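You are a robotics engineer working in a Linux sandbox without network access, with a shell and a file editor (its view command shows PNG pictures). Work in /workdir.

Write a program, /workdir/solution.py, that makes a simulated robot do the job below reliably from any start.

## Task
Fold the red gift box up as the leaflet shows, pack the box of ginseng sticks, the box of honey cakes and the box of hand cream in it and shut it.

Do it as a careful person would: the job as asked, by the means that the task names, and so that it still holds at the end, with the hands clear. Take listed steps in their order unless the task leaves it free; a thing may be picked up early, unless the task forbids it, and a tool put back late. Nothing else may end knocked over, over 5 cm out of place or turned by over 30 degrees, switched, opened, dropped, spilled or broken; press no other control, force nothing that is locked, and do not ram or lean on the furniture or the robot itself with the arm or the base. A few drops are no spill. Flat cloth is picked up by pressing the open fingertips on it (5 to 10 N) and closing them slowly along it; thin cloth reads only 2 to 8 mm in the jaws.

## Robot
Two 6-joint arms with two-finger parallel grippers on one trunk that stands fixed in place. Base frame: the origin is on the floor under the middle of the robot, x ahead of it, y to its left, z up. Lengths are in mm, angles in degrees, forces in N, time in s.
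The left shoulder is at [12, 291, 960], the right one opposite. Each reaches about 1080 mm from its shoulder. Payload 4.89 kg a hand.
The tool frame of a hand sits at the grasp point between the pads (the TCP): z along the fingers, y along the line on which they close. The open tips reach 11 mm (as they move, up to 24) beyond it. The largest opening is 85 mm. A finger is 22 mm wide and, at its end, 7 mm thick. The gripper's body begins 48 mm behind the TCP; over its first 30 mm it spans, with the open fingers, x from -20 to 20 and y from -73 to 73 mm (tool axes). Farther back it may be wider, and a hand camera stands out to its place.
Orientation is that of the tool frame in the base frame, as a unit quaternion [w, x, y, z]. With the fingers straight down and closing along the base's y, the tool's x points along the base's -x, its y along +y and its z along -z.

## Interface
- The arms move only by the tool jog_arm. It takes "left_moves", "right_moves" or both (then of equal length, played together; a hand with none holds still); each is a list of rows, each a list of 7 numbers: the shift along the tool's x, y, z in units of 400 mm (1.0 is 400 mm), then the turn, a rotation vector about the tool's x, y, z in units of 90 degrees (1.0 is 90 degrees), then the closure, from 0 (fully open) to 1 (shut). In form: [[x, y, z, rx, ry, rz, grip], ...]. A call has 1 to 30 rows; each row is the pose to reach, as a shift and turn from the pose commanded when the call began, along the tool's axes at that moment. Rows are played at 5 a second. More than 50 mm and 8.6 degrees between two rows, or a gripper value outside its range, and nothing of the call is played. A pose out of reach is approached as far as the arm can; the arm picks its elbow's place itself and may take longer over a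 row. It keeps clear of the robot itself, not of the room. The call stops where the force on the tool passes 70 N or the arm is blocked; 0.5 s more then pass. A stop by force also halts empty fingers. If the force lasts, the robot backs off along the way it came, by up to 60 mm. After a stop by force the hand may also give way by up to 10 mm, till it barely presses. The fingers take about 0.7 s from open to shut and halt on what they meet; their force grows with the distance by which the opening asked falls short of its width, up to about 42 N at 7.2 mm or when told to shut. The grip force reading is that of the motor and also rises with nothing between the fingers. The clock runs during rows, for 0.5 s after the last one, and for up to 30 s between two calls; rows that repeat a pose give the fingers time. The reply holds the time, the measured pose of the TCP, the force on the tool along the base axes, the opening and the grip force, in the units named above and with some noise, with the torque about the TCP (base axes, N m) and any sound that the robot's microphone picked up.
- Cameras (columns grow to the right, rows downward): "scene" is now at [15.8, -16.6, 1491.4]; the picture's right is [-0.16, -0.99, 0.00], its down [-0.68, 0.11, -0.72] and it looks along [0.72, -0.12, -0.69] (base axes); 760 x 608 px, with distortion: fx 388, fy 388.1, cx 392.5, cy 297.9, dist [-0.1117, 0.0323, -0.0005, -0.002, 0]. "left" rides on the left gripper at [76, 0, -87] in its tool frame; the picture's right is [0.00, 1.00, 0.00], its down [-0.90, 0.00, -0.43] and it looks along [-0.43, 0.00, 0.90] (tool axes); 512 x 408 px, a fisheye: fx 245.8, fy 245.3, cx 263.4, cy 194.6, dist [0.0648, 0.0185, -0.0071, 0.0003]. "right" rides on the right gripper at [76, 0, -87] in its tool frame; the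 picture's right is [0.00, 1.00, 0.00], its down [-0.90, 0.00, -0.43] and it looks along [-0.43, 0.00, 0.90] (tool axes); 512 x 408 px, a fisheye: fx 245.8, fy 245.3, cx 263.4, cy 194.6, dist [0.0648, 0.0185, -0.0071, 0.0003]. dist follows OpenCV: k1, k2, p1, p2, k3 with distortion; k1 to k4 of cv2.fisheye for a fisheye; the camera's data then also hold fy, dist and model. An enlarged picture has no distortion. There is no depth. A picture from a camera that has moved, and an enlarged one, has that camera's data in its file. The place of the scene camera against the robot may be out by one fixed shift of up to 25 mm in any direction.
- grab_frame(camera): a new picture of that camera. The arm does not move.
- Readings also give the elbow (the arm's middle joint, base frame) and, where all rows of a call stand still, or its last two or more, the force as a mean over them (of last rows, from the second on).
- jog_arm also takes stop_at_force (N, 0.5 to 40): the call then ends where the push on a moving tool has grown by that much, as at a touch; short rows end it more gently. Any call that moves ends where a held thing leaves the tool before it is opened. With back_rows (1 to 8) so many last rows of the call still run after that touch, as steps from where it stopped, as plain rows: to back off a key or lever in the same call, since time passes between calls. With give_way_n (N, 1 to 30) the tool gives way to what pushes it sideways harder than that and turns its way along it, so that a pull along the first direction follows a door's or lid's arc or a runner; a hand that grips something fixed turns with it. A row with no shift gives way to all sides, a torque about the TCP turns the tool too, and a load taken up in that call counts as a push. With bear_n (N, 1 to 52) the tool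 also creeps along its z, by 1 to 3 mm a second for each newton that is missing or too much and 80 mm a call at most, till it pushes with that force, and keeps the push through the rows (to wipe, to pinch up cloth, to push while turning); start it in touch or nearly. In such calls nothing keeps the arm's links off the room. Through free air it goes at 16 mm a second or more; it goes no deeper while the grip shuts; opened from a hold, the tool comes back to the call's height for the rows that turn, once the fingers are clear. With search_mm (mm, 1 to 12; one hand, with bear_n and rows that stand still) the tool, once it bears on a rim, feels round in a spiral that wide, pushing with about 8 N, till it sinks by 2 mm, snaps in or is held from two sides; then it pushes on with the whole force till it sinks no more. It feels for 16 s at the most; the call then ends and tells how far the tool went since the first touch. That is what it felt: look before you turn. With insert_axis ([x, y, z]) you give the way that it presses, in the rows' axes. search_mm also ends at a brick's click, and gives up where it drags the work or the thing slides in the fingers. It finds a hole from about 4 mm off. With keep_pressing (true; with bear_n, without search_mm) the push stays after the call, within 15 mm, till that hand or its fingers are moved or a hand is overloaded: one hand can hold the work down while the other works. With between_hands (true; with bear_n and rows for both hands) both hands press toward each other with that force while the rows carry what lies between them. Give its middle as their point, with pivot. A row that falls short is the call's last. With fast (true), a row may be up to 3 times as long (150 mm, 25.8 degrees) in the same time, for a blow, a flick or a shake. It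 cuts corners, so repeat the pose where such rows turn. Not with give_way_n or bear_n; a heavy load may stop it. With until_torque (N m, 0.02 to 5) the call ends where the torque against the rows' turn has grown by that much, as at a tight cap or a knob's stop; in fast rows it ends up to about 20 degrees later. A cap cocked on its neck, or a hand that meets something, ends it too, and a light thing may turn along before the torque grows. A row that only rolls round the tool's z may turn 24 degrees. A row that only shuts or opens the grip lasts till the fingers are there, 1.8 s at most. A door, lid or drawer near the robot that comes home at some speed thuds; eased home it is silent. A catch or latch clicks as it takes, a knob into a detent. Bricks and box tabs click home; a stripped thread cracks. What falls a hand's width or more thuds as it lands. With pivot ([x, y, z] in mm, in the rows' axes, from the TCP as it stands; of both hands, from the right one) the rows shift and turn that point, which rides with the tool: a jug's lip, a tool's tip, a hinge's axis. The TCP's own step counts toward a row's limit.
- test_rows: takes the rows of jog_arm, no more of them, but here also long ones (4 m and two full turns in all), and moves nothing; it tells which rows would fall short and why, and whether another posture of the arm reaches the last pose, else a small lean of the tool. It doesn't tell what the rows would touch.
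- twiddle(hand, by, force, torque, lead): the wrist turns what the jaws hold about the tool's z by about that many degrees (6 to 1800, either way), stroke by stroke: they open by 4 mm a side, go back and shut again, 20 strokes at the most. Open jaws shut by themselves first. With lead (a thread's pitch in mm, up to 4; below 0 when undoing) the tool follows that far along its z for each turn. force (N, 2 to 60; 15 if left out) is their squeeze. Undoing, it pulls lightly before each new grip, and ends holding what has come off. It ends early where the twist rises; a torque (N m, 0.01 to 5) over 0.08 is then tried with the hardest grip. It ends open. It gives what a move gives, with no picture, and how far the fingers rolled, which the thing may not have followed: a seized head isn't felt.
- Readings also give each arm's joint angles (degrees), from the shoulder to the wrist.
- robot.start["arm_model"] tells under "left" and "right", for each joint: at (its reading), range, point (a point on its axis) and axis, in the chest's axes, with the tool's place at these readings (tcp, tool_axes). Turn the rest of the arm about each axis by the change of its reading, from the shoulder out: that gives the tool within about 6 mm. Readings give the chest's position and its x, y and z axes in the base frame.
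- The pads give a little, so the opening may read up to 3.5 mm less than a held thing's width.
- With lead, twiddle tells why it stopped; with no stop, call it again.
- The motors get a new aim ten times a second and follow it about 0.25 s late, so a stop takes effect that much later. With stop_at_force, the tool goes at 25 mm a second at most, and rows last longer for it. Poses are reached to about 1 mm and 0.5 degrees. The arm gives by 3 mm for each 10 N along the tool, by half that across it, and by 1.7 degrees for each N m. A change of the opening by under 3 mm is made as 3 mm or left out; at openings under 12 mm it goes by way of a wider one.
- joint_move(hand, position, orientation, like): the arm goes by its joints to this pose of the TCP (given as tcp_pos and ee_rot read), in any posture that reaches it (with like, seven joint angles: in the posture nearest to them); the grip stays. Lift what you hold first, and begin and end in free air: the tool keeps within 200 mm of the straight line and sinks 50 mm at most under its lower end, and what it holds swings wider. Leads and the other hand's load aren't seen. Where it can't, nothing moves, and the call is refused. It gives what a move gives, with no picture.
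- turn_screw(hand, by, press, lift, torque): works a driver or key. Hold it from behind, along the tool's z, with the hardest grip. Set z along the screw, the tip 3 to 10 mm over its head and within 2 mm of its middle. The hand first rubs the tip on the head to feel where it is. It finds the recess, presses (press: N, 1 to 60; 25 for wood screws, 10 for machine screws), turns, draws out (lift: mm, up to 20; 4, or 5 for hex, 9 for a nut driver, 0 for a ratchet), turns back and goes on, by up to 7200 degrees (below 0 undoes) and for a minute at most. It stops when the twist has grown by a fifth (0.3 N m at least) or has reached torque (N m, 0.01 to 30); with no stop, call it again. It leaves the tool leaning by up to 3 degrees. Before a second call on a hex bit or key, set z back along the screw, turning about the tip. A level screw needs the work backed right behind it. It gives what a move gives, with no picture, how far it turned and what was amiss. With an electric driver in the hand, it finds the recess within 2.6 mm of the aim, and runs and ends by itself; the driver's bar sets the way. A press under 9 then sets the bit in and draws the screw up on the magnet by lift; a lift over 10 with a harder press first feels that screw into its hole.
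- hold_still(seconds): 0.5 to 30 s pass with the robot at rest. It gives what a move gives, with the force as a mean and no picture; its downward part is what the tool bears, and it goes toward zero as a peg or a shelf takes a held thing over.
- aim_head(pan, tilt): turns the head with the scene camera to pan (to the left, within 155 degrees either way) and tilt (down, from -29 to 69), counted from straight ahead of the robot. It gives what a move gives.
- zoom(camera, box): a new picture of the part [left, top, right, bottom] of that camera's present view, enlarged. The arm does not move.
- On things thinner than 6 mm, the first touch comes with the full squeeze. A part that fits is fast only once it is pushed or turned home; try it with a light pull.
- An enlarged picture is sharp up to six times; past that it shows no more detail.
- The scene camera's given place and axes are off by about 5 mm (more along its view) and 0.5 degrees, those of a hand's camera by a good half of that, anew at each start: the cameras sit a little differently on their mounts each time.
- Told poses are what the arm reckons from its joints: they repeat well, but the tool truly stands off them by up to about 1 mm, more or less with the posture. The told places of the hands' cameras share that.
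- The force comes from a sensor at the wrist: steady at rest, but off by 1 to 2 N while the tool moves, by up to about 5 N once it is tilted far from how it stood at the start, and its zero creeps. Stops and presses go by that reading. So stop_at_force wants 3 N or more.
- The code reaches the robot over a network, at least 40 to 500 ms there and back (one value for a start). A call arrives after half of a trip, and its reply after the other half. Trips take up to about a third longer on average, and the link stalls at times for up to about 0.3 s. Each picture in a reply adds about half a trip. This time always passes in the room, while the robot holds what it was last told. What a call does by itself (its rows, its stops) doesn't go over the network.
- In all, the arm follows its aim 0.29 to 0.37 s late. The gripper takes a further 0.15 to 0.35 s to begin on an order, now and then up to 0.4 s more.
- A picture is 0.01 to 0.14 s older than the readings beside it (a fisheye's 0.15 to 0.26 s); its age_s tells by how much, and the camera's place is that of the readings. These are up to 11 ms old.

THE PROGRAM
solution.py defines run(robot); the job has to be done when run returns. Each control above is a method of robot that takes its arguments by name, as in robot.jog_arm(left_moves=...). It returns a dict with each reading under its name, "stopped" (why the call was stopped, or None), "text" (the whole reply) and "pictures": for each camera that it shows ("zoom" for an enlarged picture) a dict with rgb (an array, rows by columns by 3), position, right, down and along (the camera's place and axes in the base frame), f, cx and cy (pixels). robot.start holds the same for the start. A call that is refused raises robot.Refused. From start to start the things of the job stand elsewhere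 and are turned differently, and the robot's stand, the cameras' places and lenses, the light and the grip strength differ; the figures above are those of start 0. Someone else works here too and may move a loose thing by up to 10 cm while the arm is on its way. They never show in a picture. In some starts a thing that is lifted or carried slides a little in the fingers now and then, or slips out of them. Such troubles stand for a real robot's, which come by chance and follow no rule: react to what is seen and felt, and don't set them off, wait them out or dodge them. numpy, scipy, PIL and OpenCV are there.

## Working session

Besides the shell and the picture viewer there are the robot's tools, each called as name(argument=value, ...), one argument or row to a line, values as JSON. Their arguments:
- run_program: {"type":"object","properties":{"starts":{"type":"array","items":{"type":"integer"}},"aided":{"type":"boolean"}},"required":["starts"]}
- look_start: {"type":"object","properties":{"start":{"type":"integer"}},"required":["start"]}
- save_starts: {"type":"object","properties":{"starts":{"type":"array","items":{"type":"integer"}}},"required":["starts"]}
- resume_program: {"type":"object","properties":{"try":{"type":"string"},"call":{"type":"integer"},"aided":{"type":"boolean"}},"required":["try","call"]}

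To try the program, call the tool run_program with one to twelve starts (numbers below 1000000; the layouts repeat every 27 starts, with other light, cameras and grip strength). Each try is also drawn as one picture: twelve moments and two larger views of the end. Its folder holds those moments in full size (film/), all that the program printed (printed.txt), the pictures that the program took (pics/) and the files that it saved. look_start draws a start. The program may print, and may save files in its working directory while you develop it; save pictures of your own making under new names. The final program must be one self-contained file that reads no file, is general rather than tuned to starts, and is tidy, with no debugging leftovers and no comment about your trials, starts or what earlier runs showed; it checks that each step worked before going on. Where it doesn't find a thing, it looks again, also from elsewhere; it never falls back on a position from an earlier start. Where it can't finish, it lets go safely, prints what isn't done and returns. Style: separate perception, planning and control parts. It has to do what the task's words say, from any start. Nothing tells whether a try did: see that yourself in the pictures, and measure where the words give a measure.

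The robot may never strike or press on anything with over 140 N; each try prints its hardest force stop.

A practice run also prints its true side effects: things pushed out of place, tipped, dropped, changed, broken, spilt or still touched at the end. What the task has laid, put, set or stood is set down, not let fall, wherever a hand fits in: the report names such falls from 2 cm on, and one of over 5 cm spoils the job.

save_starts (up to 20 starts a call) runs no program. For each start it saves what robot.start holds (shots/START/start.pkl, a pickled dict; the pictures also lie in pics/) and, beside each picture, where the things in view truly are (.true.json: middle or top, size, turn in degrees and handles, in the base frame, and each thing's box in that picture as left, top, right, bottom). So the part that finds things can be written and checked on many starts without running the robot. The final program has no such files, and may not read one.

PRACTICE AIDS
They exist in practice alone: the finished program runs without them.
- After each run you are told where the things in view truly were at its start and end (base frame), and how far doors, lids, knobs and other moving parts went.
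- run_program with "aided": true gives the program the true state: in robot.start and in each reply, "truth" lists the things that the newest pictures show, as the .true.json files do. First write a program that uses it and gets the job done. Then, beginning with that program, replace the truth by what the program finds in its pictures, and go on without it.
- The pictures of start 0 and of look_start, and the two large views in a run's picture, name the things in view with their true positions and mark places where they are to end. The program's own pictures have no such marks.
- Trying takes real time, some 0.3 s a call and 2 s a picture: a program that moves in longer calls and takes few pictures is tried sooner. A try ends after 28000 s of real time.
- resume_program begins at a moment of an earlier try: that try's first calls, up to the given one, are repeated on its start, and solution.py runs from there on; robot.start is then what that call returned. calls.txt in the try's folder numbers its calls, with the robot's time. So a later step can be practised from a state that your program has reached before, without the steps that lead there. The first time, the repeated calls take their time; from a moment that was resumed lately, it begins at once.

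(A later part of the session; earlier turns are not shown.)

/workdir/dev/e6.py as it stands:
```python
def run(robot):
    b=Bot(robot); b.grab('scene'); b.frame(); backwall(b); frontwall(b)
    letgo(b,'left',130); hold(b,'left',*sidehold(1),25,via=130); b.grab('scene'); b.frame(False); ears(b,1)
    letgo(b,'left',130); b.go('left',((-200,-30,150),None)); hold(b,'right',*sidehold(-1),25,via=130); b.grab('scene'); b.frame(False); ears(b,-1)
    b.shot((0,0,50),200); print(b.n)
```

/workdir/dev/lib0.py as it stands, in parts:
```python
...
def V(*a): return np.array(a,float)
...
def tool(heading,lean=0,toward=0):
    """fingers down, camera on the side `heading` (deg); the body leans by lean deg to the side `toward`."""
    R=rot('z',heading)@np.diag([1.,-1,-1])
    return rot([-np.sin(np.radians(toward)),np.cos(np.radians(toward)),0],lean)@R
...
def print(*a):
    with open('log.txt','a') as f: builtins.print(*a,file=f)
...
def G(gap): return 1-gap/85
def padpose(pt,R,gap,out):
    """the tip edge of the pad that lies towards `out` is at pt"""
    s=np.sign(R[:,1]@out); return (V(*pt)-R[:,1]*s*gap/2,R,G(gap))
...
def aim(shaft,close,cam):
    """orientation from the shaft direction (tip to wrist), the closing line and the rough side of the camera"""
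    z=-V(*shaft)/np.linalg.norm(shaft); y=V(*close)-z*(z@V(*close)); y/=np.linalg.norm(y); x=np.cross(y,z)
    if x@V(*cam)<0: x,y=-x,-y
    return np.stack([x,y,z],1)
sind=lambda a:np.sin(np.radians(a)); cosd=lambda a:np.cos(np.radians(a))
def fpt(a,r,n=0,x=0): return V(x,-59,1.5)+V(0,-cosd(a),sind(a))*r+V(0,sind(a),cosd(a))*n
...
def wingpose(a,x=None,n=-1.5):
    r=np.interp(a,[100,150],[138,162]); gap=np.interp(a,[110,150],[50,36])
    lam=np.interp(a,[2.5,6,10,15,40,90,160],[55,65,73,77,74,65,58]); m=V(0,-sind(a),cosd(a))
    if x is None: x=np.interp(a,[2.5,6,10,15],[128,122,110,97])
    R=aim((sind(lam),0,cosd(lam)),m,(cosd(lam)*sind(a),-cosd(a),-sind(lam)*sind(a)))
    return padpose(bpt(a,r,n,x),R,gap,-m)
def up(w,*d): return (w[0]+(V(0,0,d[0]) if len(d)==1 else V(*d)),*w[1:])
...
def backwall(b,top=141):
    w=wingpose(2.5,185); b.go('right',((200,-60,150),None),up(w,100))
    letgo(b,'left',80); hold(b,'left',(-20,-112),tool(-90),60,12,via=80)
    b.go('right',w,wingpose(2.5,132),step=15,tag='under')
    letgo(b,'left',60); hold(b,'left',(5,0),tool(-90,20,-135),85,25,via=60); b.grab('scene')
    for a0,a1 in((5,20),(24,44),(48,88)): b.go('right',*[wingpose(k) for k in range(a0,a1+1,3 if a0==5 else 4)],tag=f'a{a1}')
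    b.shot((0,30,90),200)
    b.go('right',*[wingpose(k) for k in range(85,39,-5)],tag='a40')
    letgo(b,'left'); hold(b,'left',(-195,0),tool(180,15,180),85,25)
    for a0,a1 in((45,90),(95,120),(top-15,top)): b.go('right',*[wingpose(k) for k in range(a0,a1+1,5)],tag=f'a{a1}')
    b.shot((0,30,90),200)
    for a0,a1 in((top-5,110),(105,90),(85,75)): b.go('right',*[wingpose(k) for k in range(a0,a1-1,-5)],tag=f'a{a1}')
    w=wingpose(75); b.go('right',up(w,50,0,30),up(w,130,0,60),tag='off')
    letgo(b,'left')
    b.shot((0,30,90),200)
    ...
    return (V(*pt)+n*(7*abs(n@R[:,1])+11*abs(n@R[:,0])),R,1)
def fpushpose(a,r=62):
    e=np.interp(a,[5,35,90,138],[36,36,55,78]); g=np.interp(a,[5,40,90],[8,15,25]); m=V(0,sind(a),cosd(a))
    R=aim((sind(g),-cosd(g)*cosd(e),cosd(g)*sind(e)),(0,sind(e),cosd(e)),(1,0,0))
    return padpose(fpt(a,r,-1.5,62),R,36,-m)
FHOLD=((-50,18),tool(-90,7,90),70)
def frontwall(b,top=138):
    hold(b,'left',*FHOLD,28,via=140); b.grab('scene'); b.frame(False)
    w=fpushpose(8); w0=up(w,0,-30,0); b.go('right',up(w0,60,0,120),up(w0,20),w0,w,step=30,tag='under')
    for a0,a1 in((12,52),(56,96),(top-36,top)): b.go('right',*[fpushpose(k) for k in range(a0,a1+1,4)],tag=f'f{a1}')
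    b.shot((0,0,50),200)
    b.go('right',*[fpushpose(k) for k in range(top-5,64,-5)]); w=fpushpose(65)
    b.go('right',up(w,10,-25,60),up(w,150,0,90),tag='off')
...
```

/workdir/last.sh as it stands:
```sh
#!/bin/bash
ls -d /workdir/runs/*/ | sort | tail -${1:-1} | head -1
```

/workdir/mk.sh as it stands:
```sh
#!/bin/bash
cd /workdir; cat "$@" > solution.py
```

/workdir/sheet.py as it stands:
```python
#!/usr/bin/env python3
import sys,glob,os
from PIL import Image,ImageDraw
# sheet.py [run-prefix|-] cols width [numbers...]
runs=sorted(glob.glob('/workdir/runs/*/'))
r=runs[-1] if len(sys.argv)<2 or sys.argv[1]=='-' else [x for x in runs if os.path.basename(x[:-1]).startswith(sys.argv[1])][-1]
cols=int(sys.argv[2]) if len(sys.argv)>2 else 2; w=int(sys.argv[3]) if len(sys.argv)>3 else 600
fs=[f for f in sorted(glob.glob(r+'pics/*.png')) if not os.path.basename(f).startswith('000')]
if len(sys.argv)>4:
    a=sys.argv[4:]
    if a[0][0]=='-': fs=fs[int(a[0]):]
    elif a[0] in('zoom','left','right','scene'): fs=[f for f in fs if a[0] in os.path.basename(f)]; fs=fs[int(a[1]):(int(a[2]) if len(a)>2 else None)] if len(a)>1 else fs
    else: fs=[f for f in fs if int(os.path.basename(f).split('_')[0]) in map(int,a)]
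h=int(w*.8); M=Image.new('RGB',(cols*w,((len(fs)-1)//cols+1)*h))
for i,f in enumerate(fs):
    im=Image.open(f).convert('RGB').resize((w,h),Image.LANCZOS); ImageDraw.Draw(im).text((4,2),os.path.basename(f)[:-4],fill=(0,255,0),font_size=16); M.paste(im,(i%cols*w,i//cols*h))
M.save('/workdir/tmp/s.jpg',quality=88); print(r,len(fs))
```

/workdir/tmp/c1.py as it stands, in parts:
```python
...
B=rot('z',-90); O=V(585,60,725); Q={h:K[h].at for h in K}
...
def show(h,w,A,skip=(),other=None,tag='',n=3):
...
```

```bash
cd /workdir; tail -n +9 $(./last.sh)log.txt; ./sheet.py - 3 500 zoom -3
```

```text
#31 a90 r tip[ 97.1  36.7 139.6] F[-1.1  1.3  0.9] gap51.6 | lfe=1 li=1 lo=2 lt=-1 L=4 rw=7 box[-1.1 -5.   5. ] y1 t2 
#32 a120 r tip[101.6 -33.6 120.8] F[-1.5  0.7  1. ] gap46.4 | lfe=1 li=1 lt=-1 L=5 rw=5 box[-1.1 -5.   2. ] y1 t0 
#33 a141 r tip[103.5 -74.6  89.7] F[-1.5  1.6  1.7] gap40.0 | lbe=-1 lfe=1 li=1 lt=-1 L=8 rbe=-1 rw=5 box[-1.1 -5.   2. ] y1 t0 
#35 a110 r tip[100.2 -13.7 128.7] F[-1.9 -0.3  0.2] gap50.8 | lbe=-1 lfe=1 li=1 lt=-1 L=4 rbe=-1 rw=4 box[-1.1 -5.   2. ] y1 t0 
#36 a90 r tip[ 96.7  36.2 139.8] F[-1.6 -0.1  0.4] gap50.8 | B=87 lbe=-1 lfe=1 li=1 lt=-1 L=2 rbe=-1 rw=4 box[-1.1 -5.   2. ] y1 t0 
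#37 a75 r tip[ 94.   72.8 140.3] F[-2.4 -0.6  0.1] gap50.8 | B=74 lbe=-1 lfe=1 li=1 lt=-1 L=2 rbe=-1 rw=4 box[-1.1 -5.   2. ] y1 t0 
#38 off r tip[224.2  72.1 200.1] F[-2.3 -0.1 -0.2] gap50.8 | B=64 F=11 lbe=-1 lfe=1 li=1 rbe=-1 rw=4 box[-1.1 -5.   2. ] y1 t0 
#46 hold l tip[-49.1  18.8   1.6] F[-1.  -2.5 25.6] gap72.8 | B=63 F=11 lbe=-1 lfe=1 L=1 rbe=-1 rw=4 box[-1.1 -5.   1. ] y1 t0 
#48 SHORT r tip[  67.7 -139.3   54.3] F[-2.   0.1  1.3] gap36.0 | B=63 F=11 lbe=-1 lfe=1 L=1 rbe=-1 box[0. 0. 1.] y0 t0  right hand out of reach, approached as far as the arm can: row 15 (row 15: the arm would meet the robot's body; short by 13.0 mm and 0.0 degrees)
/workdir/runs/023_start0/ 3
```

View /workdir/tmp/s.jpg

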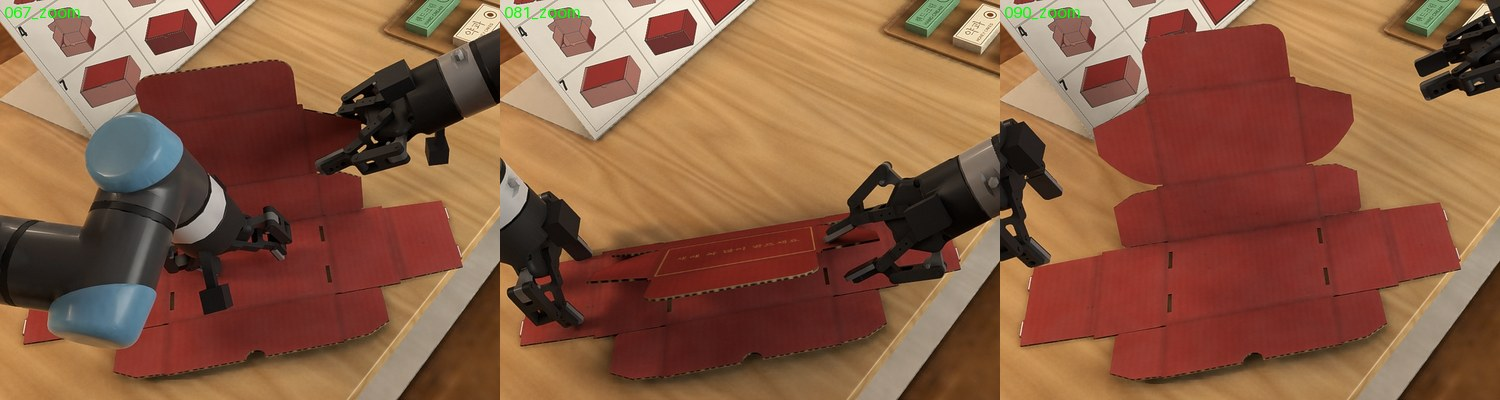

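```bash
cd /workdir
python3 - <<'E'
s=open('dev/lib0.py').read()
s=s.replace("r=np.interp(a,[100,150],[138,162]); gap=np.interp(a,[110,150],[50,36])","r=np.interp(a,[90,125],[138,100]); gap=np.interp(a,[110,145],[50,35])")
s=s.replace("[55,65,73,77,74,65,58]","[55,65,73,77,74,65,63]").replace("top=141","top=153").replace("(top-15,top)","(top-25,top)").replace("((top-5,110),(105,90),(85,75))","((top-8,110),(105,90),(85,70))").replace("w=wingpose(75)","w=wingpose(70)")
i=s.index('def fpushpose'); j=s.index('def frontwall')
s=s[:i]+'''def shaft(lean,az): return V(sind(lean)*cosd(az),sind(lean)*sind(az),cosd(lean))
def fpushpose(a,r=62):
    m=V(0,sind(a),cosd(a)); sh=shaft(np.interp(a,[35,90,150],[54,42,26]),np.interp(a,[35,90,150],[-52,-50,-25]))
    R=aim(sh,V(0,sind(min(a,75)),cosd(min(a,75))),(1,0,0))
    return padpose(fpt(a,r,-1.5-11*abs(R[:,0]@m)*(a>30),62),R,30,-V(0,1,1))
FHOLD=((-50,29),tool(-90),70)
'''+s[j:]
s=s.replace("def frontwall(b,top=138)","def frontwall(b,top=150)").replace("(top-36,top)","(top-48,top)").replace("w0=up(w,0,-30,0)","w0=up(w,18,-24,0)")
open('dev/lib0.py','w').write(s)
E
cat > tmp/c3.py <<'E'
import sys; sys.path.insert(0,'tmp')
from c1 import *
def HP(xy,R,gap): return ((*xy,3+abs(R[2,0])*11+abs(R[2,1])*(gap/2+7)),R,G(gap))
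for a in(90,120,140,153): show('right',wingpose(a),{'B':a-2,'L':5,'rw':3,'F':11},[('pad','rw')],None,f'B{a}')
H=HP(*FHOLD); show('left',H,{'B':80,'F':150},[('pad','base'),('pad','table')],n=5)
for a in(8,20,29,40,60,90,120,150): show('right',fpushpose(a),{'B':80,'F':max(a+4,12) if a<30 else a},[],H,f'F{a}'); 
w=fpushpose(8); w=up(w,18,-24,0); print(O+B@(w[0]-w[1][:,2]*265))
E
python3 tmp/c3.py
```

```text
B90 link-rw:4 pad-L:6 fol-rw:6 [  1  36 111 150  25 -87]  low170 armcard72 
B120 pad-L:6 fol-rw:11 link-rw:15 [   1   40  119  160   26 -116]  low117 armcard65 
B140 pad-L:7 link-rw:9 fol-rw:11 [   1   43  121  165   26 -135]  low90 armcard74 
B153 link-rw:5 pad-L:7 pad-ro:8 [   1   45  122  168   27 -149]  low71 armcard68 
 link-F:4 pad-lo:6 fol-base:7 link-lfe:7 fol-lo:8 [ 17  39 101 140  90  17]  low128 armcard15 
F8 pad-F:0 pad-table:2 fol-table:4 [ 29  54 133 241  83 -89]  low38 armcard101 pair 107 arms 116
F20 pad-F:0 link-F:11 pad-rfe:11 [ 29  52 134 239  83 -83]  low51 armcard101 pair 100 arms 111
F29 pad-F:1 pad-rfe:12 link-F:13 [ 28  50 134 238  82 -78]  low59 armcard101 pair 97 arms 106
F40 pad-F:0 fol-F:10 pad-rfe:12 [ 28  47 134 234  82 -73]  low74 armcard102 pair 93 arms 102
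F60 pad-F:0 fol-F:11 pad-rfe:14 [ 26  41 133 222  80 -65]  low109 armcard103 pair 89 arms 92
F90 pad-F:0 fol-F:13 pad-rfe:18 [ 24  36 128 205  80 -61]  low148 armcard108 pair 61 arms 64
F120 pad-F:0 fol-F:12 pad-rfe:20 [ 21  34 120 184  73 -67]  low165 armcard111 pair 39 arms 42
F150 pad-F:0 fol-F:11 pad-rfe:21 [ 19  36 111 166  72 -71]  low155 armcard74 pair 36 arms 36
[ 279.3 -147.8  901.5]
```

```bash
cd /workdir; ./mk.sh dev/lib0.py dev/e6.py
```

```text
(no output)
```

resume_program(
  try="020_start0",
  call=25,
  aided=true,
)

```text
start 0: the program ran to its end; ended at 252 s after 92 calls; force stops 0; side effects: gift box is still touched; picture: runs/024_start0/film.png
truly, at the start (base frame, mm): red gift box middle [716.0, -73.0, 726.0], turned -13.0 degrees; box of ginseng sticks middle [931.0, -406.0, 737.0], turned -40.0 degrees; red gift box inside top [717.0, -69.0, 728.0], turned -13.0 degrees; box of honey cakes middle [991.0, -335.0, 737.0], turned -40.0 degrees; box of hand cream middle [1050.0, -265.0, 737.0], turned -40.0 degrees; red gift box front wall middle [695.0, -167.0, 726.0], turned to 0.0 degrees (shut 90.0, open 0.0); red gift box left back ear middle [620.0, 47.0, 726.0], turned to 0.0 degrees (shut 90.0, open 0.0); red gift box left lid wing middle [647.0, 139.0, 726.0], turned to 0.0 degrees (shut 90.0, open 0.0); red gift box left front ear middle [577.0, -138.0, 726.0], turned to -0.0 degrees (shut 90.0, open 0.0); red gift box left wall top middle [544.0, -33.0, 726.0], turned to 0.0 degrees (shut 90.0, open 0.0); red gift box left inner wall middle [505.0, -24.0, 726.0], turned to 0.0 degrees (shut 90.0, open 0.0); red gift box left outer wall middle [584.0, -43.0, 726.0], turned to -0.0 degrees (shut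 90.0, open 0.0); red gift box right front ear middle [813.0, -193.0, 726.0], turned to -0.0 degrees (shut 90.0, open 0.0); red gift box back wall middle [738.0, 21.0, 726.0], turned to -0.0 degrees (shut 90.0, open 0.0); red gift box lid middle [760.0, 113.0, 726.0], turned to -0.0 degrees (shut 90.0, open 0.0); red gift box tuck flap middle [780.0, 202.0, 726.0], turned to -0.0 degrees (shut 90.0, open 0.0)
truly, at the end (base frame, mm): red gift box middle [577.0, 62.0, 726.0], turned -88.0 degrees; red gift box inside top [581.0, 62.0, 728.0], turned -88.0 degrees; box of honey cakes middle [991.0, -335.0, 737.0], turned -40.0 degrees; box of hand cream middle [1050.0, -265.0, 737.0], turned -40.0 degrees; red gift box right front ear middle [534.0, -46.0, 768.0], turned to 65.1 degrees (shut 90.0, open 0.0); red gift box right back ear middle [629.0, -43.0, 769.0], turned to 64.3 degrees (shut 90.0, open 0.0); red gift box back wall middle [649.0, 64.0, 762.0], turned to 70.3 degrees (shut 90.0, open 0.0); red gift box front wall middle [507.0, 60.0, 762.0], turned to 73.4 degrees (shut 90.0, open 0.0); red gift box right outer wall middle [581.0, -74.0, 726.0], turned to 0.0 degrees (shut 90.0, open 0.0); red gift box left inner wall middle [570.0, 279.0, 727.0], turned to 0.5 degrees (shut 90.0, open 0.0); red gift box left wall top middle [571.0, 239.0, 727.0], turned to -0.5 degrees (shut 90.0, open 0.0); red gift box right wall top middle [583.0, -115.0, 727.0], turned to -0.0 degrees (shut 90.0, open 0.0); red gift box left lid wing middle [673.0, 180.0, 852.0], turned to 0.0 degrees (shut 90.0, open 0.0); red gift box left back ear middle [623.0, 170.0, 768.0], turned to 62.7 degrees (shut 90.0, open 0.0); red gift box left outer wall middle [573.0, 198.0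, 727.0], turned to 0.0 degrees (shut 90.0, open 0.0); red gift box lid middle [676.0, 65.0, 853.0], turned to 4.4 degrees (shut 90.0, open 0.0)
truly, parts that move: red gift box front wall turns from 90 (shut) to 0 (open) degrees: 0 at the start, 0 to 142.9 on the way, 73.4 at the end; red gift box left back ear turns from 90 (shut) to 0 (open) degrees: 0 at the start, -8 to 123.6 on the way, 62.7 at the end; red gift box left lid wing turns from 90 (shut) to 0 (open) degrees: 0 at the start, 0 to 0 on the way, 0 at the end; red gift box left front ear turns from 90 (shut) to 0 (open) degrees: -0 at the start, -16.4 to 125.5 on the way, 63.8 at the end; red gift box left wall top turns from 90 (shut) to 0 (open) degrees: 0 at the start, -0.7 to 0 on the way, -0.5 at the end; red gift box left inner wall turns from 90 (shut) to 0 (open) degrees: 0 at the start, 0 to 0.8 on the way, 0.5 at the end; red gift box left outer wall turns from 90 (shut) to 0 (open) degrees: -0 at the start, -0.8 to 1.4 on the way, 0 at the end; red gift box right front ear turns from 90 (shut) to 0 (open) degrees: -0 at the start, -16.4 to 127.2 on the way, 65.1 at the end
```

```bash
cd /workdir; tail -n +10 $(./last.sh)log.txt; ./sheet.py - 3 500 zoom -3
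```

```text
#32 a120 r tip[101.1 -12.9  84.5] F[-2.4  1.2  1.2] gap45.6 | lfe=1 li=1 lt=-1 L=5 rw=4 box[-2.1 -6.   2. ] y0 t0 
#33 a153 r tip[103.3 -35.6  39.2] F[-3.1  5.3 10.7] gap36.8 | lbe=-6 lfe=1 li=1 lo=-1 rbe=-6 rw=19 box[-2.1 -6.   2. ] y0 t0 
#35 a110 r tip[ 99.6  -2.7 104.8] F[-2.   0.1  0.5] gap50.0 | lbe=-1 lfe=1 li=1 lt=-1 L=6 rbe=-1 rw=7 box[-2.1 -6.   2. ] y0 t0 
#36 a90 r tip[ 96.2  36.1 139.9] F[-2.3  0.1  0.1] gap50.0 | B=84 lbe=-1 lfe=1 li=1 lt=-1 L=5 rbe=-1 rw=7 box[-2.1 -6.   2. ] y0 t0 
#37 a70 r tip[ 93.   84.3 138.8] F[-2.1 -0.9  0.6] gap50.0 | B=70 lbe=-1 lfe=1 li=1 lt=-1 L=5 rbe=-1 rw=6 box[-2.1 -6.   2. ] y0 t0 
#38 off r tip[223.4  84.  198.2] F[-2.8 -0.5  0.3] gap50.0 | B=70 F=11 lbe=-1 lfe=1 li=1 lt=-1 rbe=-1 rw=6 box[-2.1 -6.   2. ] y0 t0 
#46 hold l tip[-50.3  29.    1.1] F[-1.2 -2.5 27.4] gap73.2 | B=70 F=11 lbe=-1 lfe=1 lt=-1 L=4 rbe=-1 rw=6 box[-2.1 -6.   1. ] y0 t0 
#48 under r tip[  56.4 -113.    21.4] F[-2.3 -0.7  0.8] gap30.0 | B=69 F=17 lbe=-1 lfe=1 lt=-1 L=4 box[0. 0. 1.] y0 t0 
#49 f52 r tip[ 61.7 -87.8  59.6] F[-3.2 -2.4 -1.9] gap30.4 | B=69 F=51 lbe=-1 lfe=1 lt=-1 L=4 box[0. 0. 2.] y0 t0 
#50 f96 r tip[ 62.6 -43.8  71.1] F[-2.3 -3.1 -0.6] gap30.4 | B=69 F=92 lbe=-1 lfe=1 lt=-1 L=4 box[0. 1. 1.] y1 t0 
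#51 f150 r tip[60.5  4.2 44.5] F[-1.6 -8.2  7.4] gap30.8 | B=69 F=143 lbe=-1 lfe=-15 lt=-1 rbe=-1 rfe=-15 rw=6 box[0. 1. 1.] y1 t0 
#54 off r tip[212.6 -74.4 156.2] F[-2.6 -0.3  0.8] gap30.0 | B=69 F=75 lbe=-1 lfe=-4 lt=-1 L=4 rbe=-1 rfe=-4 box[1. 1. 1.] y1 t0 
#55  l tip[-48.5  32.5   2.9] F[0.1 0.3 0. ] gap70.0 | B=69 F=75 lbe=-1 lfe=-4 lt=-1 L=4 rbe=-1 rfe=-4 box[0. 0. 1.] y1 t0 stopped in row 3 (left hand): the held thing left the tool; the commanded pose is now the measured one
#60 hold l tip[-44.8   0.3   4.5] F[ 0.6 -0.8 21.6] gap61.2 | B=69 F=75 lbe=-1 lfe=-4 lt=-1 L=4 rbe=-1 rfe=-4 box[0. 0. 1.] y1 t0 
#63 ear60 r tip[123.4 -32.3  26.8] F[-1.  -1.3  0.1] gap0.0 | B=69 F=82 lbe=-1 lfe=-4 lt=-1 rbe=-1 rfe=59 box[0. 0. 1.] y0 t0 
#64 ear130 r tip[ 75.3 -23.1  29.1] F[-0.3 -0.6  0.5] gap0.0 | B=69 F=78 lbe=-1 lfe=-4 lt=-1 rbe=-1 rfe=127 box[0. 0. 1.] y0 t0 
#66 off r tip[212.2 -30.9  96.8] F[-2.2 -0.6  0.5] gap0.0 | B=69 F=73 lbe=-1 lfe=-4 lt=-1 L=4 rfe=65 box[0. 0. 1.] y0 t0 
#68 ear60 r tip[124.5  31.4  27.1] F[-0.3 -0.1  0.2] gap0.0 | B=79 F=73 lbe=-1 lfe=-4 rbe=59 rfe=65 rw=6 box[0. 0. 1.] y0 t0 
#69 ear130 r tip[76.3 23.4 28.8] F[-0.2 -0.9  0.8] gap0.0 | B=76 F=73 lbe=-1 lfe=-4 lt=-1 rbe=126 rfe=65 rw=6 box[0. 0. 1.] y0 t0 
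#71 off r tip[212.5  30.2  97.1] F[-1.3 -0.4  0. ] gap0.0 | B=70 F=73 lbe=-1 lfe=-4 lt=-1 rbe=64 rw=6 box[0. 0. 1.] y0 t0 
#72  l tip[-45.1  -0.6   9.2] F[-0.4  0.2  0.3] gap60.8 | B=70 F=73 lbe=-1 lfe=-4 lt=-1 rbe=64 rw=6 box[0. 0. 1.] y0 t0 stopped in row 3 (left hand): the held thing left the tool; the commanded pose is now the measured one
#79 hold r tip[42.9  1.3  4.9] F[-0.7 -1.6 24.4] gap61.6 | B=70 F=73 lfe=-4 L=4 rbe=64 rfe=65 rw=6 box[0. 0. 1.] y0 t0 
#82 ear60 l tip[-126.   -32.    26.8] F[-0.6 -1.5  0.3] gap0.0 | B=70 F=80 lbe=-1 lfe=56 rbe=64 rfe=65 box[0. 0. 1.] y0 t0 
#83 ear130 l tip[-77.3 -23.9  28.5] F[-1.2 -0.2  1.1] gap0.0 | B=70 F=77 lbe=-1 lfe=126 rbe=64 rfe=65 box[0. 0. 1.] y0 t0 
#85 off l tip[-214.2  -30.7   97.4] F[ 0.2 -0.7  0.3] gap0.0 | B=70 F=74 lfe=64 L=4 rbe=64 rfe=65 box[0. 0. 1.] y0 t0 
#87 ear60 l tip[-126.1   32.1   27.3] F[-0.7  0.3 -0.1] gap0.0 | B=78 F=74 lbe=57 lfe=64 rbe=64 rfe=65 box[0. 0. 1.] y0 t0 
#88 ear130 l tip[-77.4  23.5  28.6] F[-1.4 -0.5  0.9] gap0.0 | B=75 F=73 lbe=124 lfe=64 rbe=64 rfe=65 box[0. 0. 1.] y0 t0 
#90 off l tip[-214.1   30.8   97.1] F[ 0.3 -0.2  0.4] gap0.0 | B=70 F=73 lbe=63 rbe=64 rfe=65 box[0. 0. 1.] y0 t0 
91
/workdir/runs/024_start0/ 3
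```

View /workdir/tmp/s.jpg

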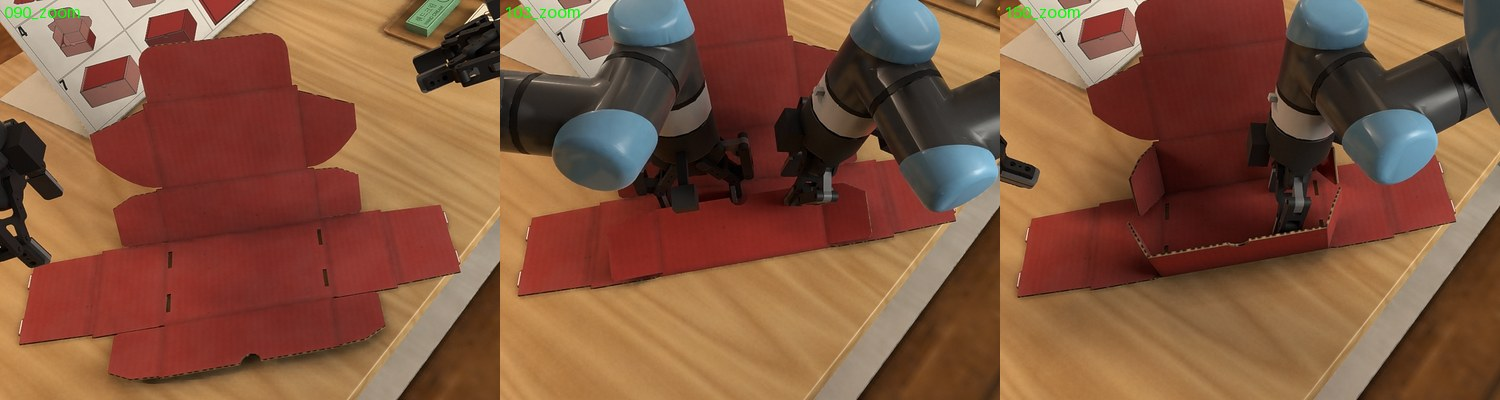

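```bash
cd /workdir; ls; ls dev runs | head -80
```

```text
dev
last.sh
mk.sh
pics
runs
sheet.py
shots
solution.py
start0
tmp
dev:
cam.py
chk.py
e1.py
e2.py
e3.py
e4.py
e5.py
e6.py
kin.py
lib0.py

runs:
003_start0
004_start0
005_start0
006_start0
007_start0
008_start0
009_start0
010_start0
011_start0
012_start0
013_start0
014_start0
015_start0
016_start0
017_start0
018_start0
019_start0
020_start0
021_start0
022_start0
023_start0
024_start0
```

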